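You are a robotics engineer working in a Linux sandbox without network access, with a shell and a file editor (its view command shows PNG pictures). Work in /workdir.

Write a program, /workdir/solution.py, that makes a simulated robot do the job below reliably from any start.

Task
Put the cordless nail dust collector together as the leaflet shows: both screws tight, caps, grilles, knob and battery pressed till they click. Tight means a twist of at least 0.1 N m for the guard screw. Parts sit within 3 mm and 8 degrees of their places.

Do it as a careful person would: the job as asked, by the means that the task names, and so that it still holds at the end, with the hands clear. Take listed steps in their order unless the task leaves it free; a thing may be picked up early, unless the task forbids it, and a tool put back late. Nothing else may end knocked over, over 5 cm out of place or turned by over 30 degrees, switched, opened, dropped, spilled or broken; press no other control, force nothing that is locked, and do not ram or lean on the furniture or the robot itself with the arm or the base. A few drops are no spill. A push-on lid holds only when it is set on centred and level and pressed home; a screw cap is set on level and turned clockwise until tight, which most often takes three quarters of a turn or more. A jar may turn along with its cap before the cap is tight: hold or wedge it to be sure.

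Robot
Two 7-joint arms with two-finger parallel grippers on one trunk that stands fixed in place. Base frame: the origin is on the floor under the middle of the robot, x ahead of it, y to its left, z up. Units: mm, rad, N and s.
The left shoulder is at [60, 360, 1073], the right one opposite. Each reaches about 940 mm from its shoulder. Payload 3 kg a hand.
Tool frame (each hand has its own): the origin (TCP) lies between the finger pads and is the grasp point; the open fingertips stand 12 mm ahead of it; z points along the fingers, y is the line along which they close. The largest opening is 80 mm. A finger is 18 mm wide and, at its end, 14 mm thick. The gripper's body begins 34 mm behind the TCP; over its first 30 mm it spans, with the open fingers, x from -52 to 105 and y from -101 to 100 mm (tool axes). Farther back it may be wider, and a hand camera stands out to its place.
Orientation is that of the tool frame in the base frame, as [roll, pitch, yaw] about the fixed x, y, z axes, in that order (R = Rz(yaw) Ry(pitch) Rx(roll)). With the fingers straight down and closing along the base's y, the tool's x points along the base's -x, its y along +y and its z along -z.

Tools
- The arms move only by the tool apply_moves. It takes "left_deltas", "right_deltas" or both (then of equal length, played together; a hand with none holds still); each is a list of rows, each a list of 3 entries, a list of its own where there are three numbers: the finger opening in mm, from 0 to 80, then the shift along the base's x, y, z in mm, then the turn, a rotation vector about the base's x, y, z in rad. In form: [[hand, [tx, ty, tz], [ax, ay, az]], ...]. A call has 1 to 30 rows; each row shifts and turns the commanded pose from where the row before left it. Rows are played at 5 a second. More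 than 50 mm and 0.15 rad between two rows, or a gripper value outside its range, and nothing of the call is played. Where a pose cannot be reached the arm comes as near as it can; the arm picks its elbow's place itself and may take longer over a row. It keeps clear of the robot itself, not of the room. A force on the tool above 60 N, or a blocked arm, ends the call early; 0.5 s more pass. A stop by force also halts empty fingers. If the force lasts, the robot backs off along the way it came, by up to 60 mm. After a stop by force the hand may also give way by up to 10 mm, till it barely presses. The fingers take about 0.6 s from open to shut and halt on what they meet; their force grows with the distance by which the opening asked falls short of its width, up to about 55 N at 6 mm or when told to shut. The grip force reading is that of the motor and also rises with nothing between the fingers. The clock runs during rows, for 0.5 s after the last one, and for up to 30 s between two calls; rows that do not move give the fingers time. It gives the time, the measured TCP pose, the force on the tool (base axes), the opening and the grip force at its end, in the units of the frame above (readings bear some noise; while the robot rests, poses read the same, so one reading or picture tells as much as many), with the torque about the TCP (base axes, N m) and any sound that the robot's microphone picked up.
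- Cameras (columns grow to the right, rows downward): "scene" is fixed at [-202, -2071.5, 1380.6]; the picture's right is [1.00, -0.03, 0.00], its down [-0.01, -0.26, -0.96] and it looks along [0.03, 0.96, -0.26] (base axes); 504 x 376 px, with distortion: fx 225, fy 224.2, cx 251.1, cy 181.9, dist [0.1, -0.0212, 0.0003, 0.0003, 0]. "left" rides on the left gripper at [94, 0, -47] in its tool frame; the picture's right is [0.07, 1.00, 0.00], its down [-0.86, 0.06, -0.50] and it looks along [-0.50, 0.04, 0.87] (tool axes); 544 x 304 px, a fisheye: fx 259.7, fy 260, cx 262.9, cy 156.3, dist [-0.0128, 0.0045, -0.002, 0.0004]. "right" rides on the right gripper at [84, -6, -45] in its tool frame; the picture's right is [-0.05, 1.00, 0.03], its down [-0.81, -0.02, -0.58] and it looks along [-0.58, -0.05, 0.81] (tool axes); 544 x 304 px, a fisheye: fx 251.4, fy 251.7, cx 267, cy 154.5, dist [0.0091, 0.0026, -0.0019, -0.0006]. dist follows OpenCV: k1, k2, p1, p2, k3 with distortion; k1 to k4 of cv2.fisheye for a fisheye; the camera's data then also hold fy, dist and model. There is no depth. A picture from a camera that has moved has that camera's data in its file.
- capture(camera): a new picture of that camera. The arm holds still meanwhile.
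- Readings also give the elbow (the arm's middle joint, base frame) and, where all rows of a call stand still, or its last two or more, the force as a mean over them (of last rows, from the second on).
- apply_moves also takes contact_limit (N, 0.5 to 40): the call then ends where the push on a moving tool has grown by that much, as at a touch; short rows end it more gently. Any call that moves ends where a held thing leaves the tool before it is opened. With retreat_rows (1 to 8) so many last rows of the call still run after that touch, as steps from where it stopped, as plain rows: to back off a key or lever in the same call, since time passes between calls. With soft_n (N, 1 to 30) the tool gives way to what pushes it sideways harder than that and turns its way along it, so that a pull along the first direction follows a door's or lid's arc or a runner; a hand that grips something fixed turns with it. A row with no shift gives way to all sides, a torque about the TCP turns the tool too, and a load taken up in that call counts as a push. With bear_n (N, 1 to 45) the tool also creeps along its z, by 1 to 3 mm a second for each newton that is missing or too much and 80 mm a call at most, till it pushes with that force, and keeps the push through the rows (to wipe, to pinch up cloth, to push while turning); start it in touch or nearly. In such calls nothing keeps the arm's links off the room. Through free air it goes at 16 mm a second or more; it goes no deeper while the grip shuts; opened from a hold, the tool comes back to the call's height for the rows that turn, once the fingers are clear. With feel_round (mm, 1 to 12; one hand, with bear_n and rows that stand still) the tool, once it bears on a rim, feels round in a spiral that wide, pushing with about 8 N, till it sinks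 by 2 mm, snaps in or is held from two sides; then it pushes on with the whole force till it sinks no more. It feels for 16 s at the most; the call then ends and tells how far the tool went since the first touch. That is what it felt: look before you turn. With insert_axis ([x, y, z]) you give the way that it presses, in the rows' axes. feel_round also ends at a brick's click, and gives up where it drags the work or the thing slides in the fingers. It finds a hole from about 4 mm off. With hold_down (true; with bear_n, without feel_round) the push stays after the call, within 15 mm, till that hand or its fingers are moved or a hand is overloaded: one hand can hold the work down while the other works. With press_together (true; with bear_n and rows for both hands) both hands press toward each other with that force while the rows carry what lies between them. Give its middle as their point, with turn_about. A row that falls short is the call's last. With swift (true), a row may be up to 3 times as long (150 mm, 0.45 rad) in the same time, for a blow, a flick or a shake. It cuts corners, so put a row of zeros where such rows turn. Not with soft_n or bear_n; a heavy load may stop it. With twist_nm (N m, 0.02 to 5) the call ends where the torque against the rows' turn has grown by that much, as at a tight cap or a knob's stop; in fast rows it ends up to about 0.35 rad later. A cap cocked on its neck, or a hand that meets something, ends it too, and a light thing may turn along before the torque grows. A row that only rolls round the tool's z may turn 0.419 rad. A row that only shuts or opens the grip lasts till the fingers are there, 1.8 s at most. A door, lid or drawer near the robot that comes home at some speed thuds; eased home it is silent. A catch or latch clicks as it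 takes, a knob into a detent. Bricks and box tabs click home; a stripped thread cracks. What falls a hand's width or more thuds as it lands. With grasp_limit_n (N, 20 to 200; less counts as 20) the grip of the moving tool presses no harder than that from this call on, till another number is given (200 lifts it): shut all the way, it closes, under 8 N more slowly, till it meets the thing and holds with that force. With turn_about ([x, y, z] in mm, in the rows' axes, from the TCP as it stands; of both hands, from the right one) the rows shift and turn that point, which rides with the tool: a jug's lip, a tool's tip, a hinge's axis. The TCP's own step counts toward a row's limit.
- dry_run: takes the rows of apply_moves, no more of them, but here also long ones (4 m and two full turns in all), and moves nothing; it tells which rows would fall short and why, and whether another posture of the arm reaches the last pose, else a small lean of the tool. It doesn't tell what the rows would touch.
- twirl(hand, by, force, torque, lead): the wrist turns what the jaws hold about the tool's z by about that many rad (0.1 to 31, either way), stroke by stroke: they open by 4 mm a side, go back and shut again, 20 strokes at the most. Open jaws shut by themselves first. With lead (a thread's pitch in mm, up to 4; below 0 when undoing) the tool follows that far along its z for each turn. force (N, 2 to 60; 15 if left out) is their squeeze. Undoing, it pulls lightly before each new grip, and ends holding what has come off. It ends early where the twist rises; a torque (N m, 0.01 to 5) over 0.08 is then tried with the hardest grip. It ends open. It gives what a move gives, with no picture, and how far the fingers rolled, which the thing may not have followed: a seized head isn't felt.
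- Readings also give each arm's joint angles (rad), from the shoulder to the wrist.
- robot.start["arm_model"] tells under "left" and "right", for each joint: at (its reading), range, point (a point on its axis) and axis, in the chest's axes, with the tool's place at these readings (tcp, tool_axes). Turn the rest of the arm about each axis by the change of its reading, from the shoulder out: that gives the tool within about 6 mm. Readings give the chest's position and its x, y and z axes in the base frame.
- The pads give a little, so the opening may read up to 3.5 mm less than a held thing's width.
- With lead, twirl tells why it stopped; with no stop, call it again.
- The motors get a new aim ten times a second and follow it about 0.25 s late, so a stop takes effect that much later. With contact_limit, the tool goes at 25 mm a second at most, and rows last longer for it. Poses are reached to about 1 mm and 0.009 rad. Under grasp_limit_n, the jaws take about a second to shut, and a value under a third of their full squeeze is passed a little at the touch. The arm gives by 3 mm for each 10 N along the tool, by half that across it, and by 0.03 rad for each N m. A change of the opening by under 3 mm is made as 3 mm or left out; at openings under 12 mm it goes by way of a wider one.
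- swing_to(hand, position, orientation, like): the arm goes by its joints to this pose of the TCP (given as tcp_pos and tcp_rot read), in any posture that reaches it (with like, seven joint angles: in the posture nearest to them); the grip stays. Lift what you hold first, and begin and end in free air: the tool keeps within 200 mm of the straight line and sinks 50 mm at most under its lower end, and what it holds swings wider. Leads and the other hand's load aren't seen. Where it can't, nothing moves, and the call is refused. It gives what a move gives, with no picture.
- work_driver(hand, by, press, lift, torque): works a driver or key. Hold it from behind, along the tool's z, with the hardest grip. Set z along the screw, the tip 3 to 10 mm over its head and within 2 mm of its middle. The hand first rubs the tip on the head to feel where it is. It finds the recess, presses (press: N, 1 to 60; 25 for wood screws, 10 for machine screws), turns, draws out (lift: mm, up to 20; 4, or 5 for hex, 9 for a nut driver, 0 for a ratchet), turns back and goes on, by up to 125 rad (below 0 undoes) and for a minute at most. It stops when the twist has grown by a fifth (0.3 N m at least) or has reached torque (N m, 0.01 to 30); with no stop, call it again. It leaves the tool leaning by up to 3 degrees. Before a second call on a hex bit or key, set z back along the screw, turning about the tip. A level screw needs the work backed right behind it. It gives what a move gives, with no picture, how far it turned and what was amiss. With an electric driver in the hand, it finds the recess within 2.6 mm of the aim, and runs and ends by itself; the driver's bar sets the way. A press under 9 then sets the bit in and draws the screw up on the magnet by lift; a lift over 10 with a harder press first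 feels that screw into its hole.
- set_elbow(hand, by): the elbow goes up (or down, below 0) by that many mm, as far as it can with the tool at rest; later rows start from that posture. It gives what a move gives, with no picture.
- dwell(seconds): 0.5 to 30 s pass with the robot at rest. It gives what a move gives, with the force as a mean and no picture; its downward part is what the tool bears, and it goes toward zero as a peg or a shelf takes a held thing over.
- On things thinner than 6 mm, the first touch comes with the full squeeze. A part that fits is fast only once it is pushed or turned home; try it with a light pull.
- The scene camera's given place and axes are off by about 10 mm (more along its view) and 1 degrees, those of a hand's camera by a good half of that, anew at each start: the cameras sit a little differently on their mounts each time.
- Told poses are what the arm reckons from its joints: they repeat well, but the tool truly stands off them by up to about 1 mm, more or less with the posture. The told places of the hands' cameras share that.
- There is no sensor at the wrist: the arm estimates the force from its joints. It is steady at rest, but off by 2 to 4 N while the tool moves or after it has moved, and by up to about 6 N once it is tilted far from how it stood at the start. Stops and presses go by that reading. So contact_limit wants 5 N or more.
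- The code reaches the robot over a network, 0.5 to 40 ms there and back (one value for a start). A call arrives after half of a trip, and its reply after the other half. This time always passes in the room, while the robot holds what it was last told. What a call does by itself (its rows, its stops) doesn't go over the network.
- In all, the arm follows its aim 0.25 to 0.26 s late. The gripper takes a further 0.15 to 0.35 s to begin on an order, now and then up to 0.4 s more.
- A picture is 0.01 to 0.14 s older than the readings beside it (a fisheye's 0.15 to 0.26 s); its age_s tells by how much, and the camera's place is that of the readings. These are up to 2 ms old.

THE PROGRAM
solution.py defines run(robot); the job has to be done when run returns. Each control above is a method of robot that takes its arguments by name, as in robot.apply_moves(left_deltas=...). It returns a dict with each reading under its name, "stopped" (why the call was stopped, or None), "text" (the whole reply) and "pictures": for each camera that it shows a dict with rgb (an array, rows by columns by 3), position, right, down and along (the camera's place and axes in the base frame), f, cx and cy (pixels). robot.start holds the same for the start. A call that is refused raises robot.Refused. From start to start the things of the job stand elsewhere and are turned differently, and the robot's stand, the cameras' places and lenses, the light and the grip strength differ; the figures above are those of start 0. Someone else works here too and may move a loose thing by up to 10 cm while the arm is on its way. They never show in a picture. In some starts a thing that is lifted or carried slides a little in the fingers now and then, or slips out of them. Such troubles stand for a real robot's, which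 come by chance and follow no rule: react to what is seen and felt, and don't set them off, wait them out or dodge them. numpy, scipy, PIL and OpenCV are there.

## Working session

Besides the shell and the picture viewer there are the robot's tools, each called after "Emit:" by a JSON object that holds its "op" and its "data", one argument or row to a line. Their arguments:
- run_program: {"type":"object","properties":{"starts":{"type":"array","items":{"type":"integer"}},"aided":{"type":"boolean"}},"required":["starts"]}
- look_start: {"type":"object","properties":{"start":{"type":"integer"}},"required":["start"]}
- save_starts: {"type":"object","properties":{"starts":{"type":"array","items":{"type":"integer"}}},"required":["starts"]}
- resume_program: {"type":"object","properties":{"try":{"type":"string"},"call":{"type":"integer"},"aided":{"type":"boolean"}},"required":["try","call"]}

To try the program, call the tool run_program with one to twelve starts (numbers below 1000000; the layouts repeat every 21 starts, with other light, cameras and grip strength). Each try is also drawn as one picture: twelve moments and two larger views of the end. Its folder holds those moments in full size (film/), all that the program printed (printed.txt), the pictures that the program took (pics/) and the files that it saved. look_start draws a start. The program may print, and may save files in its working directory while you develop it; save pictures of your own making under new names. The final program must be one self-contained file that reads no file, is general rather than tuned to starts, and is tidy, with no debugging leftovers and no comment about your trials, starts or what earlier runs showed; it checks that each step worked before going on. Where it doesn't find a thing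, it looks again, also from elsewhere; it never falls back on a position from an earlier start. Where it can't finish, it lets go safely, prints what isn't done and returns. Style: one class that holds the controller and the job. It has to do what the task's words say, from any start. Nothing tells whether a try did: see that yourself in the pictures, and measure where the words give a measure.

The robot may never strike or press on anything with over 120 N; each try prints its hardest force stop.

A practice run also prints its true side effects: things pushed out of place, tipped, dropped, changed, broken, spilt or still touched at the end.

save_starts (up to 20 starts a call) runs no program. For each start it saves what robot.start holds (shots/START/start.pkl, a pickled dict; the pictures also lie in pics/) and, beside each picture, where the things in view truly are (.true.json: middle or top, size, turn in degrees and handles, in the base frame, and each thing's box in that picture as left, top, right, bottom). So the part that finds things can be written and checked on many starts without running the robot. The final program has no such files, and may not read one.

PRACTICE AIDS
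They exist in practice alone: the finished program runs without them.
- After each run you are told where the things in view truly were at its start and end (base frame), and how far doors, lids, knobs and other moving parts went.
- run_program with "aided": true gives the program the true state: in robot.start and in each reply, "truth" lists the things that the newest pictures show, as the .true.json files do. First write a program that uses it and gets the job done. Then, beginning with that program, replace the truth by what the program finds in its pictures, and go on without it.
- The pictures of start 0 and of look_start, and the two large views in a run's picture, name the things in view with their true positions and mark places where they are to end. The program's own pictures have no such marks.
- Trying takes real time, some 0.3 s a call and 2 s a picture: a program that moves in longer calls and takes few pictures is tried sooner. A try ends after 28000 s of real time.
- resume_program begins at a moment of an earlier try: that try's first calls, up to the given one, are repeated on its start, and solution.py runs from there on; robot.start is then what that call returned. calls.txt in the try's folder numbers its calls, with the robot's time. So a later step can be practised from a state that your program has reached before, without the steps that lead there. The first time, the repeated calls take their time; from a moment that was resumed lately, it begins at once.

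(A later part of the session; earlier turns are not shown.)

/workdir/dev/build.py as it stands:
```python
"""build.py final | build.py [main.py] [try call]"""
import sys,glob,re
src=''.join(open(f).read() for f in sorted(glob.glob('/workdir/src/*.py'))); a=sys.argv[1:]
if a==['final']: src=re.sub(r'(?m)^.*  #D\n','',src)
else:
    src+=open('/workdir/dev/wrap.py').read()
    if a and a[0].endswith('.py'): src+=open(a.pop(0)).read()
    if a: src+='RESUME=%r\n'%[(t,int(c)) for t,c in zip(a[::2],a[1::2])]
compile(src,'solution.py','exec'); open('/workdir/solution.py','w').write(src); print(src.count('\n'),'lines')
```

```bash
cd /workdir && sed -n 286,626p src/e_job.py
```

```text
        """The best fit of a part of the kind at the spot, seen from near, with the views that were taken."""
        ridge = ridge_of(part) if part else np.zeros(3)
        plan = self.feasible(viewpoints(self.terrain(), self.shoulders, spot, kind.form.radius, self.ceiling(), ridge))
        views, things = [self.look_from(self.hands[plan.arm], tool) for tool in plan.choice], self.things(part)
        fit = examine(kind, views, self.board, things, self.bare_board(), spot, 9 if kind.small else 20)
        if fit.share < CLEAR:
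            taken = [p.fitted for p in self.parts if p.kind is kind]
            seats = [self.housing @ seat for number, seat in enumerate(kind.seats, 1) if number not in taken]
            fit = max(altered(fit, evidence=1.15 * fit.evidence),
                      examine(kind, views, self.board, things, self.terrain(part), spot, 20),
                      *[fit_in_seat(kind, views, seat, things) for seat in seats if length((seat[:3, 3] - spot)[:2]) < 20],
                      key=lambda fit: fit.evidence)
        doubtful = fit.share < CLEAR or settled(kind, fit.pose, self.board) is fit.pose
        if doubtful and not kind.small and purity(kind, views, fit.pose) > .3:
            fit = fit_askew(kind, views, things, fit)
        if kind is BATTERY:
            fit.pose = label_up(views, fit.pose, things)
        note('inspect', fit.share, **{kind.name: fit.pose})  #D
        return altered(fit, views=views)

    def spots_below(self, kind, views, count):
        area = (PLAN[..., 0] > self.drawn() - 211) | (np.abs(PLAN[..., :2]) < (172, 442)).all(-1)
        area &= carry(inverse(self.leaflet) @ self.board, PLAN)[..., 2] > 0
        return likely_spots(kind, views, self.board, self.things(), area, count)

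    def spots_on_housing(self, kind, views, count):
        others = self.things()[1:] + [(kind.form, self.housing @ p.seat) for p in self.parts if p.kind is kind and p.fitted]
        area = (np.abs(PLAN[..., :2]) < (100, 140)).all(-1)
        return likely_spots(kind, views, self.housing @ shift(0, 0, -BOARD), others, area, count)

    def glance(self, kind, views, former):
        """The pose of a new part of the kind, if the views show one plainly. former: where such parts were before."""
        spots, terrain = [] if kind.form.shiny else former + self.spots_below(kind, views, 6 if kind.small else 2), self.bare_board()
        fits = [examine(kind, views, self.board, self.things(), terrain, spot, 9 if kind.small else 20) for spot in spots]
        gone = [middle_of(part) for part in self.vanished if part.kind is kind]
        fits = sorted((fit for fit in fits if all(length(carry(fit.pose, kind.form.middle) - spot) > 15 for spot in gone)),
                      key=lambda fit: -fit.evidence)
        note('find', kind, *[f.share for f in fits], *[versus(kind.name, f.pose, sum((v.truth for v in views), [])) for f in fits[:1]])  #D
        return fits[0].pose if fits and fits[0].share > SURE else None

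    def search(self, kind, views, former):
        """The pose of a new part of the kind, if a close look at the likely spots finds one."""
        best, tried = Record(pose=None, share=LIKELY), []
        while best.share < SURE and len(tried) < (9 if kind.small else 4):
            lists = [former] + [spots(kind, views, len(tried) + 3) for spots in (self.spots_below, self.spots_on_housing)]
            ranking = [(rank + handicap + min([length(spot - old) / 50 for old in former] + [4]), spot)
                       for spots, handicap in zip(lists, (0, 0, 2 if former else 7)) for rank, spot in enumerate(spots)
                       if all(length(spot - old) > 12 for old in tried)]
            if not ranking:
                break
            tried.append(min(ranking, key=lambda entry: entry[0])[1])
            with suppress(Setback):
                fit = self.inspect(kind, tried[-1])
                best, views = max(best, fit, key=lambda fit: fit.share), views + fit.views
        return best.pose

    def missing(self):
        return [kind for kind in SEARCH_ORDER if sum(part.kind is kind for part in self.parts) < max(len(kind.seats), 1)]

    def take_stock(self, views):
        """Finds all loose parts: first those in plain sight, then those that take a search."""
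        former, self.parts = self.loose(), [part for part in self.parts if part.fitted]
        for finder in (self.glance, self.search):
            for kind in SEARCH_ORDER:
                while any(kind is other for other in self.missing()):
                    pose = finder(kind, views, [middle_of(old) for old in former if old.kind is kind and all(
                        length(middle_of(old) - middle_of(part)) > 10 for part in self.loose() if part.kind is kind)])
                    if pose is None:
                        break
                    self.parts.append(Record(kind=kind, pose=settled(kind, pose, self.board), fitted=None, missed=False, tight=0))

    def count_parts(self):
        for kind in SEARCH_ORDER:
            self.available(kind)

    def available(self, kind):
        if any(kind is other for other in self.missing()):
            raise Setback(f'a {kind.name} is nowhere to be seen')
        return [part for part in self.loose() if part.kind is kind]

    def locate(self, part):
        """Measures where the part lies; a second time if it turns out to lie elsewhere or another way."""
        for _ in range(2):
            spot, ridge = middle_of(part), ridge_of(part)
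            fit = self.inspect(part.kind, spot, part)
            if fit.share < LIKELY:
                self.vanished.append(part)
                raise Setback('it is no longer there')
            part.pose = settled(part.kind, fit.pose, self.board)
            if length(middle_of(part) - spot) < 12 and abs(ridge_of(part) @ ridge) > length(ridge_of(part)) - .4:
                break

    def see_load(self, hand, views):
        """Measures how the part sits between the fingers."""
        part, form = hand.load, hand.load.kind.form
        views = [altered(v, camera=inverse(v.tool) @ v.camera, screens=[(v.screens[0][0], np.eye(4))]) for v in views]
        fit = refine(views, form, part.held, (2, .5, .5, 1, 3, 1))
        if fit.extent > 20 and fit.share < .6:
            poses = sweep(views, form, [turn(Y, a) @ part.held for a in spread(24, 4)], lattice(spread(10, .6), [0], spread(10, .6)), 3)
            slid = best_fit(views, form, poses, (2, .5, 2, 1, 3, 1))
            note('  slid?', fit.share, slid.share, untwist(slid.pose @ inverse(part.held)))  #D
            fit = slid if slid.share > max(fit.share + .15, LIKELY) and slid.evidence > fit.evidence else fit
        note('held', fit.share, int(fit.extent), carry(fit.pose, form.middle) - carry(part.held, form.middle), rotation_of(fit.pose @ inverse(part.held)), **{part.kind.name: self.tool(hand) @ fit.pose})  #D
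        if fit.share > .25:
            part.held = fit.pose

    # ------------------------------------------------------------ picking and placing

    def pick(self, part, hop):
        """Takes the part as the hop says. Tells the hand."""
        hand, grip, pose = self.hands[hop.arm], hop.grip, hop.start
        tool, form = pose @ grip.tool, part.kind.form
        self.doubts[part.kind.name][hop.arm, hop.way] += 5
        up = way_out(tool)
        hand.opening = min(grip.width + SPARE + angle_between(pose[:3, 2], part.pose[:3, 2]) / 3, 80)
        self.travel(hand, shift(*32 * up) @ tool)
        there = refine([self.look(hand)], form, part.pose, (2, 2, .5, .5, .5, 2), screens=nearby(self.things(part), pose[:3, 3], 150))
        note('pick', part, hand, tool, there.share, int(there.extent), (there.pose - part.pose)[:3, 3], **{part.kind.name: pose})  #D
        if there.extent > 25 and there.share < .3:
            raise Setback('it is no longer there')
        if self.lower(hand, 32, up=up) > 3.5:
            self.lift(hand, 25, up)
            raise Setback('the fingers met something')
        self.set_fingers(hand, 0, grasp_limit_n=200)
        if abs(self.read(hand, 'width') + 1 - grip.width) > (4 if hop.stop.seat else min(grip.width - 3, 8)):
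            self.let_go(hand)
            raise Setback('the grip missed')
        part.held = twist(untwist(inverse(self.tool(hand)) @ tool) * (1, 0, 1, 0, 1, 0)) @ inverse(grip.tool)
        hand.load, part.pose = part, pose
        self.doubts[part.kind.name][hop.arm, hop.way] -= 4
        self.lift(hand, 24)
        return hand

    def let_go(self, hand, nudge=None):
        hand.load = None
        self.set_fingers(hand, max(self.read(hand, 'width') + SPARE, 16))
        if nudge is not None:
            self.move(hand, shift(*nudge) @ hand.aim, stride=4)
        self.lift(hand, 24, way_out(hand.aim))

    def set_down(self, hand, landing, pose):
        """Lowers the load to its landing and lets it go, so that it comes to rest at the pose.

        The wrist rest takes a nudge to tip over.
        """
        self.travel(hand, shift(0, 0, 28) @ landing @ inverse(hand.load.held))
        if self.lower(hand, 24) > 3 or self.lower(hand, 4.5, stride=1.5, limit=6) > 7:
            self.lift(hand, 20)
            raise Setback('the spot is taken')
        hand.load.pose = pose
        self.let_go(hand, 46 * np.cross(np.cross(landing[:3, 2], pose[:3, 2]), Z) if hand.load.kind is REST else None)

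    def put_down(self, hand, wanted):
        """Sets the load down at the wanted pose if the hand can, or else on a free spot."""
        kind, terrain = hand.load.kind, self.terrain()
        options = [(landing @ spin, s) for s in [stop(wanted)] + relays(kind, terrain, self.board)
                   for landing in s.landings for spin in (kind.spins if s.pose is wanted else HALF_TURNS)]
        landings = np.array([landing for landing, _ in options])
        costs = appraise(terrain, [hand.shoulder], landings @ inverse(hand.load.held), np.full(len(options), self.read(hand, 'width')),
                         carry_each(landings, kind.form.hull)[..., 2].min(1) - 3)
        landing, place = self.feasible(cheapest(costs + [2 * s.cost for _, s in options], options)).choice
        self.set_down(hand, landing, place.pose)

    def hindrance(self, hull, avoid):
        """How much a part that is set aside with that hull is in the way, at the point to avoid or beside the screws."""
        gaps = [length(hull - point).min() for point in (avoid, *(self.housing @ SCREW.seats)[:, :3, 3])]
        return max(130 - min(gaps), 0) / 6 if gaps[0] > 70 else np.inf

    def plan(self, part, goal, without=None, avoid=None):
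        """The next hop of the part on its way to the goal. With a point to avoid, the hop only sets it aside."""
        kind, terrain, aside = part.kind, self.terrain(part, without), avoid is not None
        doubts = self.doubts.setdefault(kind.name, np.zeros((2, len(GRIPS[kind.name]))))
        hop = next_hop(kind, terrain, self.shoulders, part.pose, goal, [], doubts, aside)
        if hop.cost > RELAY_COST + 3:
            stops = relays(kind, terrain, self.board)
            for place in stops if aside else []:
                place.cost += self.hindrance(carry(place.pose, kind.form.hull), avoid)
            hop = next_hop(kind, terrain, self.shoulders, part.pose, goal, stops, doubts, aside)
        note('plan', part, hop.cost, self.hands[hop.arm], hop.way, 'direct' if hop.stop is goal else carry(inverse(self.board), hop.end[:3, 3]).round(), hop.start @ hop.grip.tool, hop.end @ hop.grip.tool)  #D
        return hop

    def goal(self, kind, seat):
        """Where the fingers take a part. They cannot follow a grille down beside the guard's tab."""
        return stop(self.housing @ seat @ shift(0, 0, 3 * (kind is GRILLE)), seat=True)

    def set_aside(self, part, avoid, *waiting):
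        """Moves a part to a free spot of the board, away from the point to avoid. The waiting parts stay put."""
        self.loosen(part)
        goal = self.goal(part.kind, part.kind.seats[0])
        hop = self.clear_for(lambda other: self.plan(part, goal, other, avoid), [middle_of(part)], part, *waiting)
        self.set_down(self.pick(part, hop), hop.end, hop.stop.pose)

    def drag(self, part):
        """Drags the part a little toward more room with the shut fingertips. Tells whether that was possible."""
        plan = dragging(part.kind, self.terrain(part), self.shoulders, part.pose, self.board)
        note('drag', part, plan.cost, plan.choice)  #D
        if np.isfinite(plan.cost):
            top, stroke = carry(part.pose, part.kind.form.balance), plan.choice * (18 if part.kind in FLAT_TOPPED else 9)
            hand = self.touch(top - headroom(self.terrain(), 4, top) * Z - stroke / 3, self.hands)[0]
            self.press(hand, 8, self.tool(hand)[2, 3] - 3, ease=False)
            self.play((hand, self.rows(hand, steps(hand.aim, shift(*stroke) @ hand.aim, 3))), contact_limit=15)
            self.lift(hand, 30)
            part.pose = shift(*stroke / 2) @ part.pose
            self.locate(part)
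        return np.isfinite(plan.cost)

    def ungraspable(self, part, *without):
        return np.isinf(self.pick_costs(part, self.terrain(part, *without), self.shoulders)).all()

    def loosen(self, part, may_draw=False):
        """Finds the part anew, and gives it room if fixed things or the screwdriver keep the hands from it."""
        self.locate(part)
        movable = [other for other in self.parts if other.kind is not DRIVER]
        for _ in range(10):
            if not self.ungraspable(part, *movable):
                break
            if may_draw and self.draw_board():
                raise Setback('it lay out of reach')
            if not self.drag(part):
                break

    def clear_for(self, planner, points, *waiting):
        """The planner's plan; a part near one of the points that rules it out is first set aside."""
        def gap(other, point):
            return length(carry(other.pose, other.kind.form.hull) - point).min()

        plan = planner(None)
        if not np.isfinite(plan.cost) and len(waiting) < 3:
            others = [other for other in self.loose(*waiting) if other.kind is not DRIVER]
            near = [(other, point) for point in points for other in sorted(others, key=lambda other: gap(other, point))[:3]]
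            culprits = [(other, point) for other, point in near if np.isfinite(planner(other).cost)]
            for other, point in (culprits or [pair for pair in near if gap(*pair) < 60])[:1]:
                self.set_aside(other, point, *waiting)
                plan = planner(None)
        return self.feasible(plan)

    def hand_over(self, giver):
        """Passes the wrist rest to the other hand, which takes it from the opposite side. Tells that hand."""
        part, taker, back = giver.load, self.other(giver), shift(0, 0, -90)
        across = part.held @ shift(0, 0, 42) @ turn(X, 180) @ inverse(part.held)
        place = giver.shoulder * X + (500, 0, self.ceiling() + 190)
        offer, tool = self.feasible(meeting(self.terrain(), [giver.shoulder, taker.shoulder], place, across)).choice
        self.travel(giver, offer)
        taker.opening = 70
        self.travel(taker, tool @ back, alone=False)
        if self.lower(taker, 90, up=-tool[:3, 2]) < 3:
            self.set_fingers(taker, 0, grasp_limit_n=200)
        if abs(self.read(taker, 'width') - REST.breadth) < 4:
            part.held, taker.load = inverse(self.tool(taker)) @ self.tool(giver) @ part.held, part
        free = giver if taker.load else taker
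        free.load = None
        self.set_fingers(free, 70)
        self.move(free, free.aim @ back, stride=20)
        return self.other(free)

    def fetch(self, part, goal):
        """Takes the part with a grip that leads to the goal, regripping as needed. Tells the hand and the landing."""
        for _ in range(6):
            self.loosen(part, may_draw=True)
            on_its_back = part.kind is REST and part.pose[2, 2] < -.7
            hop = self.clear_for(lambda other: self.plan(part, stop(part.pose) if on_its_back else goal, other),
                                 [carry(part.pose, part.kind.form.balance), goal.pose[:3, 3]], part)
            hand = self.pick(part, hop)
            if hop.stop is goal:
                return hand, hop.end
            if on_its_back:
                self.put_down(self.hand_over(hand), part.pose)
            else:
                self.set_down(hand, hop.end, hop.stop.pose)
        raise Setback('it does not come to lie the right way')

    # ------------------------------------------------------------ putting parts in

    def insert(self, hand, seat):
        """Sets the load into its seat, which is given in the housing's frame, and lets it go."""
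        part, kind = hand.load, hand.load.kind
        entry = kind.entry + (kind.seats[0] - seat)[2, 3]
        self.sounds.clear()

        def tool_at(height):
            return housing @ shift(0, 0, height) @ seat @ inverse(part.held)

        def outside():
            return (self.tool(hand) - tool_at(entry - 2.5))[2, 3] > 0

        for _ in range(3):
            housing, views = self.housing, []
            self.travel(hand, tool_at(entry + 30))
            for height in (6, 3):
                views.append(self.look(hand))
                self.see_load(hand, views)
                housing = self.find_housing_again([altered(v, screens=[*v.screens, (kind.form, v.tool @ part.held)]) for v in views])
                if not np.isfinite(crowding(self.terrain(), tool_at(4)[None], self.read(hand, 'width')[None] - 4)):
                    raise Setback('it has slid in the fingers')
                self.move(hand, tool_at(entry + height), stride=12)
            self.lower(hand, entry + 4, stride=2, limit=7)
            note('lowered', (self.tool(hand) - tool_at(0))[:3, 3], 'of', entry)  #D
            if (outside() or kind not in (FAN, GUARD, SCREW)) and not self.sounds:
                self.press(hand, 10 if kind is SCREW else 24 if kind is FILTER else 16, tool_at(-1)[2, 3])
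                note('pushed', (self.tool(hand) - tool_at(0))[:3, 3])  #D
            if outside():
                self.play((hand, self.rows(hand, [hand.aim] * 3)), bear_n=12, feel_round=3, insert_axis=[0, 0, -1])
                note('felt round', (self.tool(hand) - tool_at(0))[:3, 3])  #D
            if not outside():
                part.pose = housing @ seat
                return self.let_go(hand)
            self.lift(hand, 12)
        raise Setback('it does not go in')

    def sits_in(self, part, seat):
        """Whether the part lies in the seat, or on its way into it."""
        kind, pose = part.kind, inverse(self.housing @ seat) @ part.pose
        return (length(pose[:2, 3]) < 3 and pose[2, 3] < kind.entry + 1.5 and angle_between(pose[:3, 2], Z) < 12
                and (kind.turned or abs(pose[1, 0]) < .1))

    def check_seat(self, part, hand, seat):
        """Looks whether the part that the hand has just let go is in the seat."""
        view, form = self.look(hand), part.kind.form
        part.pose = self.find_housing_again([altered(view, screens=[*view.screens, (form, self.housing @ seat)])]) @ seat
        fit = fit_in_seat(part.kind, [view], part.pose, self.things()[:1])
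        note('seated', fit.share, int(fit.extent), untwist(inverse(part.pose) @ fit.pose), **{part.kind.name: part.pose})  #D
        part.pose = fit.pose
        if fit.extent > 20 and (fit.share < .25 or not self.sits_in(part, seat)):
            raise Setback('it is not in its seat')

    def miss(self, part):
        """A part that is not felt in its seat has to be taken anew if that happens twice."""
        self.jammed = part.missed
        part.fitted, part.missed = None if part.missed else part.fitted, not part.missed
        raise Setback('it is not in its seat')

    def unclicked(self, kind):
        return kind.clicks and self.sounds[-1:] not in (['snap'], ['click'])

    def press_home(self, part):
        """Presses the part down from above, and feels and listens whether it is home."""
        kind, top = part.kind, carry(self.housing @ part.seat, part.kind.height * Z)
        hand, level = self.touch(top, self.hands, kind.entry)
        proud = level - top[2]
        home = self.tool(hand)[2, 3] - proud
        if self.unclicked(kind) or kind in (FILTER, REST):
```

```bash
cd /workdir && timeout 570 python3 dev/t24.py 1 2 3 4 5 6 7 13 15 16 20 2>&1 | cut -c1-260
```

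```text
1 29s scrL10(0,0)> [-90] scrR12(0,0)> d1 d2 filR5(10,10)> batR10(0,0)> batR6(45,45)> [89]
2 26s capL9(32,32)> [-90] scrR13(10,10)> d1 d1 filR5(10,10)> [90]
3 30s [-90] scrR11(0,0)> scrR14(3,10)> d2 d2 batR11(0,0)> batR6(32,58)> [90]
4 25s resL10(0,0)> [-90] scrR11(0,0)> d1 d1 batR10(0,0)> batR6(32,58)> [90]
5 24s [-90] scrR6(0,74) scrR12(0,0)> d1 d1 batR7(45,45)> [90]
6 21s resR4(0,0)> [-90] scrR7(0,74) d1 d1 filR4(0,0)> batR7(45,38)> [89]
7 25s resL13(29,15)> [-70] scrR12(0,0)> d3 d2 batR11(0,0)> batR7(45,38)> [69]
13 41s [-90] resL10(10,0)> scrR6(0,74) d1 d1 batR12(0,0)> batR6(32,58)> [89]
15 32s resL11(0,19)> [-90] scrR12(0,0)> scrR13(0,0)> d1 d2 batR4(0,0)> [90]
16 34s capR15(44,26)> [-128] capR8(46,24)> scrR8(0,0)> scrR11(0,0)> d1 d4 griR7(28,42) batR7(32,58)> [128]
20 37s capR8(44,34)> capR17(44,26)> scrL11(0,0)> [-90] capR8(46,24)> scrR12(0,0)> d1 d2 batR8(45,45)> resR7(0,0) [89]
```

```bash
cd /workdir && python3 dev/build.py final && cp solution.py dev/final_054.py && grep -nE "note\(|#D|truth|open\(|pickle|checkpoint|print\(" solution.py; python3 -m pyflakes solution.py 2>&1 | head; head -40 solution.py
```

```text
2017 lines
2001:                return print(f'Stopped because {setback}. Not done:', ', '.join(task[0] for task in tasks[number:]))
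python3.13: No module named pyflakes
"""Puts the cordless nail dust collector together.

Lengths are in mm, forces in N, and angles in degrees unless a name says otherwise.
A pose is a 4 x 4 matrix in the robot's base frame.
"""
import itertools
import re
from contextlib import suppress
from types import SimpleNamespace as Record

import cv2
import numpy as np
from scipy.optimize import least_squares
from scipy.spatial.distance import cdist
from scipy.spatial.transform import Rotation

X, Y, Z = np.eye(3)
BOTH = (1, -1)


# ---------------------------------------------------------------- poses

def shift(*xyz):
    pose = np.eye(4)
    pose[:3, 3] = xyz
    return pose


def twist(vector):
    """A pose from a shift and a rotation vector."""
    pose = shift(*vector[:3])
    pose[:3, :3] = cv2.Rodrigues(np.radians(np.asarray(vector[3:6], float)))[0]
    return pose


def turn(axis, angle):
    return twist(np.r_[0, 0, 0, axis * angle])


def rotation_of(pose):
```

Emit:
{"op": "run_program", "data": {
  "starts": [67,68,69,71,72,73,74,75]
}}

```text
start 67: the program ran to its end; ended at 1452 s after 845 calls; force stops 0; side effects: none; picture: runs/054_start67/film.png
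truly, at the start (base frame, mm): fan guard middle [859.0, 193.0, 751.0], turned -69.0 degrees; fan wheel middle [659.0, 290.0, 748.0], turned 146.0 degrees; filter cartridge middle [841.0, -332.0, 749.0], turned 27.0 degrees; fan wheel middle [577.0, 27.0, 748.0], turned -9.0 degrees; filter cartridge middle [821.0, -425.0, 749.0], turned 81.0 degrees; wrist rest middle [583.0, 198.0, 756.0], turned 80.0 degrees; hub cap middle [575.0, -86.0, 744.0], turned -113.0 degrees; guard screw middle [676.0, -452.0, 744.0], turned -76.0 degrees; filter grille middle [839.0, -522.0, 745.0], turned 163.0 degrees; hub cap middle [728.0, 240.0, 744.0], turned 120.0 degrees; guard screw middle [673.0, -415.0, 744.0], turned -62.0 degrees; filter grille middle [647.0, -557.0, 745.0], turned 18.0 degrees; speed knob middle [882.0, -39.0, 747.0], turned 137.0 degrees; battery pack middle [726.0, -435.0, 749.0], turned -102.0 degrees; dust collector housing middle [733.0, -132.0, 766.0], turned -92.0 degrees; dust collector board middle [728.0, -132.0, 741.0], turned -92.0 degrees
truly, at the end (base frame, mm): fan guard middle [739.0, -132.0, 793.0], turned -92.0 degrees; filter cartridge middle [741.0, -90.0, 795.0], turned 88.0 degrees; filter cartridge middle [738.0, -173.0, 795.0], turned 88.0 degrees; wrist rest middle [668.0, -130.0, 789.0], turned 88.0 degrees; guard screw middle [737.0, -226.0, 782.0], turned -116.0 degrees; filter grille middle [741.0, -90.0, 804.0], turned 88.0 degrees; guard screw middle [742.0, -38.0, 782.0], turned 49.0 degrees; filter grille middle [738.0, -173.0, 804.0], turned -92.0 degrees; speed knob middle [805.0, -64.0, 790.0], turned -6.0 degrees; battery pack middle [802.0, -174.0, 781.0], turned 89.0 degrees; cross screwdriver middle [612.0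, -415.0, 755.0], turned -92.0 degrees

start 68: the program ran to its end; ended at 1500 s after 853 calls; force stops 1, the hardest at 112 N; side effects: none; picture: runs/054_start68/film.png
truly, at the start (base frame, mm): fan guard middle [858.0, 258.0, 752.0], turned -177.0 degrees; fan wheel middle [678.0, 312.0, 749.0], turned -41.0 degrees; filter cartridge middle [851.0, -279.0, 750.0], turned -143.0 degrees; fan wheel middle [721.0, 169.0, 749.0], turned -64.0 degrees; filter cartridge middle [884.0, -379.0, 750.0], turned -143.0 degrees; wrist rest middle [609.0, 205.0, 759.0], turned 128.0 degrees; hub cap middle [781.0, 90.0, 745.0], turned 175.0 degrees; filter grille middle [902.0, -491.0, 746.0], turned 89.0 degrees; hub cap middle [550.0, 219.0, 745.0], turned -138.0 degrees; filter grille middle [775.0, -459.0, 746.0], turned -37.0 degrees; speed knob middle [614.0, -189.0, 748.0], turned 161.0 degrees; battery pack middle [772.0, -341.0, 750.0], turned 138.0 degrees; cross screwdriver middle [651.0, -381.0, 756.0], turned -85.0 degrees; dust collector housing middle [745.0, -82.0, 767.0], turned -85.0 degrees; dust collector board middle [740.0, -82.0, 742.0], turned -85.0 degrees
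truly, at the end (base frame, mm): fan guard middle [754.0, -81.0, 794.0], turned -85.0 degrees; filter cartridge middle [750.0, -40.0, 796.0], turned -86.0 degrees; filter cartridge middle [757.0, -122.0, 796.0], turned -85.0 degrees; wrist rest middle [682.0, -87.0, 790.0], turned 95.0 degrees; guard screw middle [762.0, -174.0, 783.0], turned -135.0 degrees; filter grille middle [757.0, -122.0, 805.0], turned 95.0 degrees; guard screw middle [745.0, 13.0, 783.0], turned 50.0 degrees; filter grille middle [750.0, -40.0, 805.0], turned -85.0 degrees; speed knob middle [811.0, -5.0, 791.0], turned 179.0 degrees; battery pack middle [821.0, -115.0, 781.0], turned 95.0 degrees; cross screwdriver middle [657.0, -382.0, 756.0], turned -85.0 degrees

start 69: the program ran to its end; ended at 1769 s after 709 calls; force stops 0; side effects: none; picture: runs/054_start69/film.png
truly, at the start (base frame, mm): fan guard middle [797.0, 142.0, 752.0], turned 85.0 degrees; fan wheel middle [717.0, 307.0, 749.0], turned 20.0 degrees; filter cartridge middle [808.0, -310.0, 750.0], turned -176.0 degrees; fan wheel middle [561.0, 3.0, 749.0], turned -66.0 degrees; filter cartridge middle [787.0, -422.0, 750.0], turned -79.0 degrees; wrist rest middle [563.0, 181.0, 757.0], turned 94.0 degrees; filter grille middle [817.0, -501.0, 746.0], turned -96.0 degrees; hub cap middle [577.0, -185.0, 745.0], turned -154.0 degrees; guard screw middle [744.0, -513.0, 744.0], turned -2.0 degrees; filter grille middle [698.0, -565.0, 746.0], turned 49.0 degrees; speed knob middle [720.0, -316.0, 748.0], turned 159.0 degrees; battery pack middle [786.0, -565.0, 750.0], turned 164.0 degrees; cross screwdriver middle [587.0, -417.0, 756.0], turned -91.0 degrees; dust collector housing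 middle [714.0, -130.0, 767.0], turned -91.0 degrees; dust collector board middle [709.0, -130.0, 742.0], turned -91.0 degrees
truly, at the end (base frame, mm): fan guard middle [720.0, -128.0, 794.0], turned 89.0 degrees; fan wheel middle [719.0, -87.0, 761.0], turned -63.0 degrees; filter cartridge middle [811.0, -306.0, 750.0], turned -175.0 degrees; fan wheel middle [718.0, -169.0, 761.0], turned -103.0 degrees; filter cartridge middle [792.0, -419.0, 750.0], turned -78.0 degrees; wrist rest middle [678.0, -447.0, 757.0], turned 59.0 degrees; guard screw middle [882.0, -47.0, 732.0], turned -74.0 degrees; filter grille middle [824.0, -497.0, 746.0], turned -95.0 degrees; hub cap middle [719.0, -169.0, 776.0], turned -143.0 degrees; guard screw middle [720.0, -34.0, 783.0], turned 88.0 degrees; filter grille middle [705.0, -563.0, 746.0], turned 50.0 degrees; speed knob middle [723.0, -314.0, 748.0], turned 160.0 degrees; battery pack middle [793.0, -562.0, 750.0], turned 165.0 degrees; cross screwdriver middle [592.0, -418.0, 756.0], turned -90.0 degrees
Stopped because a screw is nowhere to be seen. Not done: fit screw 2, tighten the screws, lay the screwdriver back, fit filter 1, fit filter 2, fit grille 1, fit grille 2, fit battery 1, fit knob 1, fit rest 1

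start 71: the program ran to its end; ended at 1680 s after 1016 calls; force stops 0; side effects: none; picture: runs/054_start71/film.png
truly, at the start (base frame, mm): fan guard middle [826.0, 236.0, 745.0], turned 95.0 degrees; fan wheel middle [723.0, 353.0, 742.0], turned -59.0 degrees; filter cartridge middle [780.0, -247.0, 743.0], turned 6.0 degrees; fan wheel middle [682.0, 198.0, 742.0], turned 34.0 degrees; filter cartridge middle [910.0, -347.0, 739.0], turned 8.0 degrees; wrist rest middle [611.0, 241.0, 751.0], turned 91.0 degrees; hub cap middle [791.0, 86.0, 738.0], turned -168.0 degrees; guard screw middle [672.0, -345.0, 737.0], turned -158.0 degrees; filter grille middle [873.0, -478.0, 738.0], turned -146.0 degrees; hub cap middle [660.0, 274.0, 738.0], turned 22.0 degrees; guard screw middle [703.0, -377.0, 737.0], turned -43.0 degrees; filter grille middle [730.0, -501.0, 738.0], turned -170.0 degrees; speed knob middle [844.0, -59.0, 741.0], turned -6.0 degrees; battery pack middle [784.0, -357.0, 743.0], turned -84.0 degrees; cross screwdriver middle [616.0, -359.0, 748.0], turned -89.0 degrees; dust collector housing middle [729.0, -67.0, 759.0], turned -89.0 degrees
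truly, at the end (base frame, mm): fan guard middle [735.0, -66.0, 787.0], turned 92.0 degrees; filter cartridge middle [734.0, -25.0, 789.0], turned -88.0 degrees; filter cartridge middle [736.0, -107.0, 789.0], turned -88.0 degrees; wrist rest middle [663.0, -68.0, 782.0], turned 92.0 degrees; guard screw middle [737.0, -160.0, 775.0], turned -140.0 degrees; filter grille middle [736.0, -107.0, 797.0], turned 92.0 degrees; guard screw middle [731.0, 28.0, 775.0], turned 77.0 degrees; filter grille middle [734.0, -25.0, 797.0], turned 92.0 degrees; speed knob middle [796.0, 6.0, 784.0], turned 70.0 degrees; battery pack middle [799.0, -104.0, 774.0], turned 92.0 degrees; cross screwdriver middle [623.0, -361.0, 748.0], turned -88.0 degrees

start 72: the program ran to its end; ended at 1389 s after 782 calls; force stops 0; side effects: none; picture: runs/054_start72/film.png
truly, at the start (base frame, mm): fan guard middle [807.0, 122.0, 743.0], turned -90.0 degrees; fan wheel middle [703.0, 270.0, 740.0], turned 74.0 degrees; filter cartridge middle [859.0, -461.0, 741.0], turned 149.0 degrees; fan wheel middle [691.0, 91.0, 740.0], turned 136.0 degrees; filter cartridge middle [733.0, -447.0, 741.0], turned -17.0 degrees; wrist rest middle [569.0, 172.0, 747.0], turned 71.0 degrees; hub cap middle [646.0, 43.0, 736.0], turned 74.0 degrees; filter grille middle [820.0, -599.0, 737.0], turned 34.0 degrees; hub cap middle [592.0, 37.0, 736.0], turned 137.0 degrees; guard screw middle [683.0, -453.0, 735.0], turned -56.0 degrees; filter grille middle [714.0, -605.0, 736.0], turned 126.0 degrees; speed knob middle [596.0, -138.0, 739.0], turned -24.0 degrees; battery pack middle [586.0, -262.0, 741.0], turned 177.0 degrees; dust collector housing middle [719.0,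 -161.0, 758.0], turned -91.0 degrees; dust collector board middle [714.0, -161.0, 733.0], turned -91.0 degrees; cross screwdriver middle [597.0, -449.0, 747.0], turned -91.0 degrees
truly, at the end (base frame, mm): fan guard middle [725.0, -162.0, 785.0], turned -91.0 degrees; filter cartridge middle [725.0, -203.0, 787.0], turned -91.0 degrees; filter cartridge middle [726.0, -121.0, 787.0], turned 90.0 degrees; wrist rest middle [653.0, -161.0, 781.0], turned 89.0 degrees; guard screw middle [725.0, -68.0, 774.0], turned 37.0 degrees; filter grille middle [725.0, -203.0, 795.0], turned -91.0 degrees; filter grille middle [726.0, -121.0, 795.0], turned 90.0 degrees; speed knob middle [789.0, -92.0, 782.0], turned 6.0 degrees; battery pack middle [788.0, -202.0, 772.0], turned 90.0 degrees; cross screwdriver middle [595.0, -451.0, 746.0], turned -92.0 degrees

start 73: the program ran to its end; ended at 1326 s after 753 calls; force stops 1, the hardest at 60 N; side effects: none; picture: runs/054_start73/film.png
truly, at the start (base frame, mm): fan guard middle [864.0, 233.0, 748.0], turned -2.0 degrees; fan wheel middle [589.0, 34.0, 745.0], turned -23.0 degrees; filter cartridge middle [838.0, -265.0, 745.0], turned -94.0 degrees; fan wheel middle [567.0, 305.0, 745.0], turned 55.0 degrees; filter cartridge middle [689.0, -485.0, 745.0], turned -94.0 degrees; wrist rest middle [691.0, 294.0, 753.0], turned 52.0 degrees; hub cap middle [617.0, 124.0, 741.0], turned 71.0 degrees; filter grille middle [870.0, -483.0, 741.0], turned 105.0 degrees; hub cap middle [767.0, 87.0, 741.0], turned -16.0 degrees; guard screw middle [600.0, -121.0, 740.0], turned -59.0 degrees; filter grille middle [581.0, -184.0, 741.0], turned -81.0 degrees; speed knob middle [740.0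, -288.0, 744.0], turned 114.0 degrees; battery pack middle [691.0, -383.0, 746.0], turned 0.0 degrees; cross screwdriver middle [633.0, -382.0, 751.0], turned -88.0 degrees; dust collector housing middle [744.0, -89.0, 762.0], turned -88.0 degrees; dust collector board middle [739.0, -89.0, 738.0], turned -88.0 degrees
truly, at the end (base frame, mm): fan guard middle [754.0, -89.0, 790.0], turned 91.0 degrees; filter cartridge middle [753.0, -48.0, 791.0], turned -88.0 degrees; filter cartridge middle [755.0, -130.0, 791.0], turned -88.0 degrees; wrist rest middle [682.0, -91.0, 785.0], turned 91.0 degrees; guard screw middle [756.0, -183.0, 778.0], turned -99.0 degrees; filter grille middle [755.0, -130.0, 800.0], turned 92.0 degrees; guard screw middle [751.0, 5.0, 778.0], turned 3.0 degrees; filter grille middle [753.0, -48.0, 800.0], turned 92.0 degrees; speed knob middle [816.0, -17.0, 787.0], turned 141.0 degrees; battery pack middle [818.0, -127.0, 777.0], turned 91.0 degrees; cross screwdriver middle [641.0, -382.0, 751.0], turned -89.0 degrees

start 74: the program ran to its end; ended at 1513 s after 834 calls; force stops 0; side effects: none; picture: runs/054_start74/film.png
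truly, at the start (base frame, mm): fan guard middle [918.0, 192.0, 754.0], turned 143.0 degrees; fan wheel middle [733.0, 252.0, 751.0], turned -33.0 degrees; filter cartridge middle [840.0, -296.0, 751.0], turned -98.0 degrees; fan wheel middle [628.0, 31.0, 751.0], turned 160.0 degrees; filter cartridge middle [765.0, -408.0, 751.0], turned 130.0 degrees; wrist rest middle [617.0, 195.0, 757.0], turned 75.0 degrees; hub cap middle [809.0, 65.0, 747.0], turned 40.0 degrees; guard screw middle [599.0, -45.0, 746.0], turned 128.0 degrees; filter grille middle [795.0, -503.0, 747.0], turned -99.0 degrees; hub cap middle [748.0, 46.0, 747.0], turned -79.0 degrees; guard screw middle [764.0, -311.0, 746.0], turned 156.0 degrees; filter grille middle [705.0, -499.0, 747.0], turned 155.0 degrees; speed knob middle [590.0, -241.0, 750.0], turned 142.0 degrees; battery pack middle [610.0, -151.0, 752.0], turned 100.0 degrees
truly, at the end (base frame, mm): fan guard middle [754.0, -106.0, 796.0], turned 84.0 degrees; filter cartridge middle [758.0, -65.0, 797.0], turned -96.0 degrees; filter cartridge middle [750.0, -146.0, 797.0], turned 84.0 degrees; wrist rest middle [683.0, -98.0, 791.0], turned 84.0 degrees; guard screw middle [764.0, -13.0, 784.0], turned 25.0 degrees; filter grille middle [758.0, -65.0, 806.0], turned -96.0 degrees; guard screw middle [745.0, -200.0, 784.0], turned -121.0 degrees; filter grille middle [750.0, -146.0, 806.0], turned 84.0 degrees; speed knob middle [825.0, -43.0, 793.0], turned 101.0 degrees; battery pack middle [814.0, -152.0, 784.0], turned 84.0 degrees; cross screwdriver middle [602.0, -383.0, 757.0], turned -96.0 degrees

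start 75: the program ran to its end; ended at 1534 s after 816 calls; force stops 0; side effects: none; picture: runs/054_start75/film.png
truly, at the start (base frame, mm): fan guard middle [897.0, 218.0, 744.0], turned 104.0 degrees; fan wheel middle [730.0, 268.0, 741.0], turned -149.0 degrees; filter cartridge middle [806.0, -326.0, 742.0], turned -155.0 degrees; fan wheel middle [713.0, 149.0, 741.0], turned -138.0 degrees; filter cartridge middle [884.0, -414.0, 742.0], turned -175.0 degrees; wrist rest middle [632.0, 195.0, 750.0], turned 90.0 degrees; hub cap middle [594.0, -22.0, 737.0], turned -176.0 degrees; guard screw middle [596.0, -237.0, 736.0], turned -168.0 degrees; filter grille middle [831.0, -545.0, 737.0], turned 120.0 degrees; hub cap middle [587.0, 199.0, 737.0], turned -120.0 degrees; guard screw middle [693.0, -584.0, 724.0], turned 29.0 degrees; filter grille middle [745.0, -475.0, 737.0], turned -83.0 degrees; speed knob middle [594.0, -103.0, 740.0], turned -89.0 degrees; battery pack middle [714.0, -394.0, 742.0], turned -14.0 degrees; dust collector housing middle [744.0, -114.0, 758.0], turned -90.0 degrees; dust collector board middle [739.0, -114.0, 734.0], turned -90.0 degrees
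truly, at the end (base frame, mm): fan guard middle [748.0, -114.0, 786.0], turned 90.0 degrees; filter cartridge middle [747.0, -156.0, 788.0], turned -90.0 degrees; filter cartridge middle [747.0, -73.0, 788.0], turned -90.0 degrees; wrist rest middle [676.0, -114.0, 781.0], turned 90.0 degrees; guard screw middle [747.0, -20.0, 774.0], turned 44.0 degrees; filter grille middle [747.0, -73.0, 796.0], turned -90.0 degrees; guard screw middle [747.0, -208.0, 774.0], turned 24.0 degrees; filter grille middle [747.0, -156.0, 796.0], turned -90.0 degrees; speed knob middle [811.0, -44.0, 783.0], turned -55.0 degrees; battery pack middle [811.0, -154.0, 773.0], turned 91.0 degrees; cross screwdriver middle [629.0, -401.0, 747.0], turned -86.0 degrees
```

```bash
cd /workdir; ls runs/054_start68 runs/054_start69; grep -n -i "stop" runs/054_start68/calls.txt | grep -iv "contact" | cut -c1-300 | head -20; head -5 runs/054_start68/calls.txt | cut -c1-300
```

```text
runs/054_start68:
calls.txt
film
film.png
pics
printed.txt
solution.py

runs/054_start69:
calls.txt
film
film.png
pics
printed.txt
solution.py
1 2.5 s apply_moves
2 4.6 s apply_moves
3 4.6 s capture
4 13.1 s apply_moves
5 13.1 s capture
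```

View /workdir/runs/054_start69/film.png

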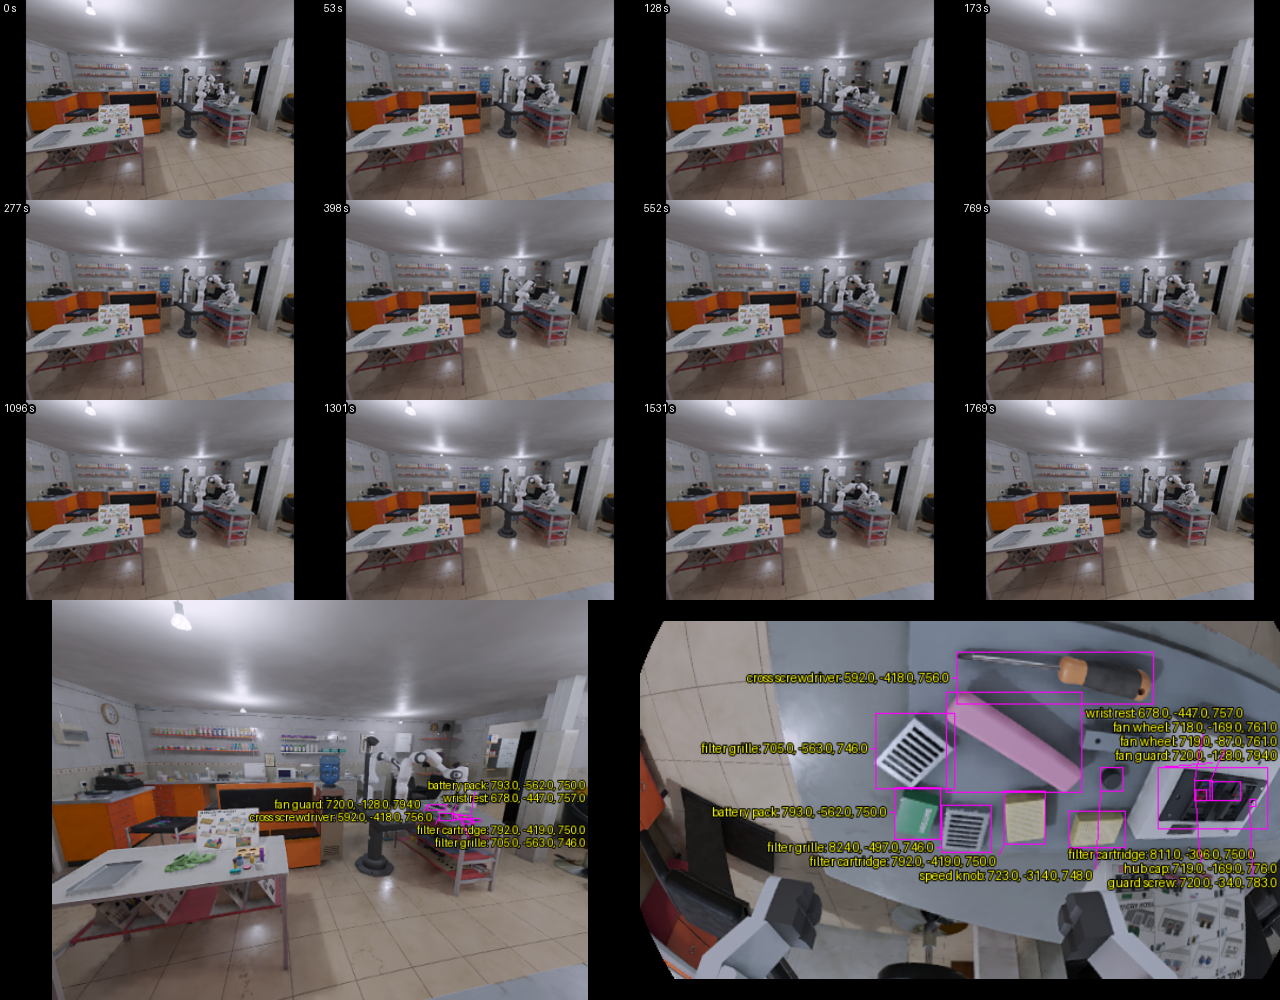

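```bash
cd /workdir && ls runs/054_start69/pics | wc -l; ls runs/054_start69/pics | head -12; cat runs/054_start69/pics/$(ls runs/054_start69/pics | grep json | sed -n 10p) | head -c 900; echo; cat dev/wrap.py; cat dev/t26.py; cat dev/pk.py
```

```text
452
000_left.json
000_left.png
000_right.json
000_right.png
000_scene.json
000_scene.png
004_right.json
004_right.png
007_right.json
007_right.png
009_right.json
009_right.png
{"position": [833.3, -504.0, 1006.8], "right": [-0.1975, -0.979, 0.0514], "down": [-0.9466, 0.2041, 0.2493], "along": [-0.2546, 0.0006, -0.9671], "f": 267.3, "cx": 278.9, "cy": 143.6, "fy": 267.7, "dist": [-0.0258, 0.0171, -0.0023, -0.0], "model": "fisheye", "age_s": 0.221}

# ======================= DEV WRAPPER
import pickle, time, os, traceback
np.set_printoptions(precision=1, suppress=True, linewidth=200)
cv2.setNumThreads(1)
KINDS = {k.name: k for k in (FAN, CAP, GUARD, SCREW, FILTER, GRILLE, BATTERY, KNOB, REST, DRIVER)}
NAMES={'fan':'fan wheel','cap':'hub cap','guard':'fan guard','screw':'guard screw','filter':'filter cartridge','grille':'filter grille','battery':'battery pack','knob':'speed knob','rest':'wrist rest','driver':'cross screwdriver','housing':'dust collector housing','board':'dust collector board','leaflet':'dust collector leaflet'}
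STD=('time_s','left_tcp','right_tcp','left_ft','right_ft','left_mom','right_mom','left_wid','right_wid','left_grip','right_grip','left_joint','right_joint','left_elbow','right_elbow','chest','left joints allow','right joints allow','left_mean','right_mean')
DEV = Record(log=None, calls=0, truth=[], t0=time.time(), sim=0, pic=None)
class Pk(pickle.Pickler):
    def persistent_id(s, o):
        if isinstance(o, Record) and KINDS.get(getattr(o, 'name', None)) is o: return o.name
class Up(pickle.Unpickler):
    def persistent_load(s, n): return KINDS[n]
def dump(o, f):
    with open(f, 'wb') as h: Pk(h).dump(o)
def undump(f): return Up(open(f, 'rb')).load()
def fmt(a):
    if isinstance(a, (float, np.floating)): return '%.2f' % a
    if isinstance(a, np.ndarray) and a.shape == (4, 4): return '<%s %s %.0f>' % (a[:3, 3].round(), lean_and_yaw(a)[0][:2].round(), lean_and_yaw(a)[1])
    if isinstance(a, Record): return getattr(a, 'name', None) or (a.kind.name if hasattr(a, 'kind') else '.')
    return str(a)
def versus(name, pose, truth=None):
    c = carry(pose, SHAPES[name].middle); T = [t for t in (truth or DEV.truth) if t['name'] == NAMES[name]]
    if not T: return '%s@%s t%.0f' % (name, c, angle_between(pose[:3, 2], Z))
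    t = min(T, key=lambda t: length(c - t['centre']))
    return '%s@%s err%s t%.0f/%d' % (name, c.round(), c - t['centre'], angle_between(pose[:3, 2], Z), t['tilt'])
def note(*a, **k):
    if DEV.log: print('#%d' % DEV.calls, *map(fmt, a), *[versus(n, p) for n, p in k.items()], file=DEV.log, flush=True)
class Proxy:
    def __init__(s, robot): s.r = robot; s.start = robot.start; s.Refused = robot.Refused
    def __getattr__(s, name):
        def call(**k):
            t = time.time(); o = getattr(s.r, name)(**k); DEV.calls += 1
            if name == 'capture':
                DEV.truth = o.get('truth') or []; DEV.pic = dict(o['pictures'][k['camera']])
            elif name != 'dry_run':
                h = k.get('hand') or ('left' if 'left_deltas' in k else 'right'); DEV.sim = o['time_s']
                txt = '|'.join(l for l in o['text'].split('\n') if not l.startswith(STD))
                txt = re.sub(r'stopped in row (\d+).*?the force on the tool changed[^|]*', r'TOUCH\1', txt); txt = re.sub(r'stops so far[^|]*', '', txt)
                print('  %d %s%s n%d t%.0f/%.0f' % (DEV.calls, h[0], '' if name == 'apply_moves' else ' ' + name, len(k.get(h + '_deltas', ())), o['time_s'], time.time() - DEV.t0), np.array(o[h + '_tcp_pos']), 'F', np.array(o[h + '_ft_force']).round(), 'M%.2f' % o[h + '_moment'][2],
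                      'w%.1f/%.0f' % (o[h + '_width'], o[h + '_grip_force']), *['%s=%s' % (a[:5], b) for a, b in k.items() if np.isscalar(b) and a != 'hand'], txt[:260], file=DEV.log, flush=True)
            return o
        return call
def pack(v): return dict(vars(altered(v, image=v.image.astype(np.uint8), grain=None, glint=None, screens=None, colour=None)), opening=v.opening)
def unpack(d):
    v = Record(**{**d, **layers(d['image'].astype(np.float32)), 'screens': [(fingers(d['opening']), d['tool'])]}); del v.colour
    return v
_look = Assembler.look
def look(self, hand):
    v = _look(self, hand); v.opening = float(self.read(hand, 'width')); v.truth = DEV.truth; v.call = DEV.calls; v.hand = hand.name
    dump((pack(v), state(self)), 'v%04d.pk' % DEV.calls); return v
Assembler.look = look
def state(self): return {k: v for k, v in vars(self).items() if k not in ('robot', 'map', 'views')}
def checkpoint(self, tag):
    dump(state(self), 'ck%04d.pk' % DEV.calls); note('=====', tag)
def restore(f, robot=None):
    a = Assembler.__new__(Assembler); vars(a).update(undump(f) if isinstance(f, str) else f); a.robot = robot; a.map = Record(key=None); a.views = []
    vars(a).setdefault('places', {}); vars(a).setdefault('vanished', []); vars(a).setdefault('jammed', False); [vars(p).setdefault(k, False) for p in a.parts for k in ('tight','missed')]
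    return a
def run(robot):
    DEV.log = open('log.txt', 'w')
    if RESUME and robot.start.get('time_s', 9) > 1:
        C = [(restore('/workdir/runs/%s/ck%04d.pk' % r, Proxy(robot)), r) for r in RESUME]
        a, r = min(C, key=lambda c: sum(length(np.subtract(c[0].reading[k], robot.start[k])) for k in ('left_tcp_pos', 'right_tcp_pos') if k in robot.start)); DEV.calls = r[1]; note('resumed', r)
    else: a = Assembler(Proxy(robot))
    try: MAIN(a)
    except Exception: print(traceback.format_exc()[-600:]); note(traceback.format_exc())
    print('sim %.0f real %.0f cpu %.0f calls %d rss %d' % (DEV.sim, time.time() - DEV.t0, time.process_time(), DEV.calls, __import__('resource').getrusage(0).ru_maxrss // 1024))
RESUME = None
def MAIN(a): a.work()
"""when did things move (from truths in the views)"""
exec(open('/workdir/dev/off.py').read())
d='/workdir/runs/'+sys.argv[1]; seen=[]
for f in sorted(glob.glob(d+'/v*.pk')):
    v,s=undump(f)
    for t in v['truth']:
        if t['name'] in [NAMES[n] for n in sys.argv[2:]] and not any(u['name']==t['name'] and length(np.subtract(u['centre'],t['centre']))<float(os.environ.get('D',3)) and abs((u['yaw']-t['yaw']+180)%360-180)<float(os.environ.get('A',400)) for u in seen):
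            seen.append(t); print(v['call'],t['name'],t['centre'],t['yaw'],t['tilt'])
import sys,cv2,numpy as np,pickle
# pk.py scale cols x0 x1 y0 y1 files...  (pictures are shown turned by 180 deg)
sc,cols=float(sys.argv[1]),int(sys.argv[2]); x0,x1,y0,y1=map(int,sys.argv[3:7])
ims=[]
for f in sys.argv[7:]:
    im=pickle.load(open(f,'rb'))['rgb'][:,:,::-1] if f.endswith('pkl') else cv2.imread(f)
    im=np.ascontiguousarray(im[y0:y1,x0:x1][::-1,::-1])
    im=cv2.resize(im,None,fx=sc,fy=sc,interpolation=cv2.INTER_CUBIC)
    cv2.putText(im,f.split('/')[-1][:-4],(3,14),0,.5,(0,255,255),1)
    ims.append(im)
h=max(i.shape[0] for i in ims);w=max(i.shape[1] for i in ims)
rows=(len(ims)+cols-1)//cols
M=np.zeros((h*rows,w*cols,3),np.uint8)
for k,i in enumerate(ims):
    M[k//cols*h:k//cols*h+i.shape[0],k%cols*w:k%cols*w+i.shape[1]]=i
cv2.imwrite('/workdir/v/a.png',M)
```

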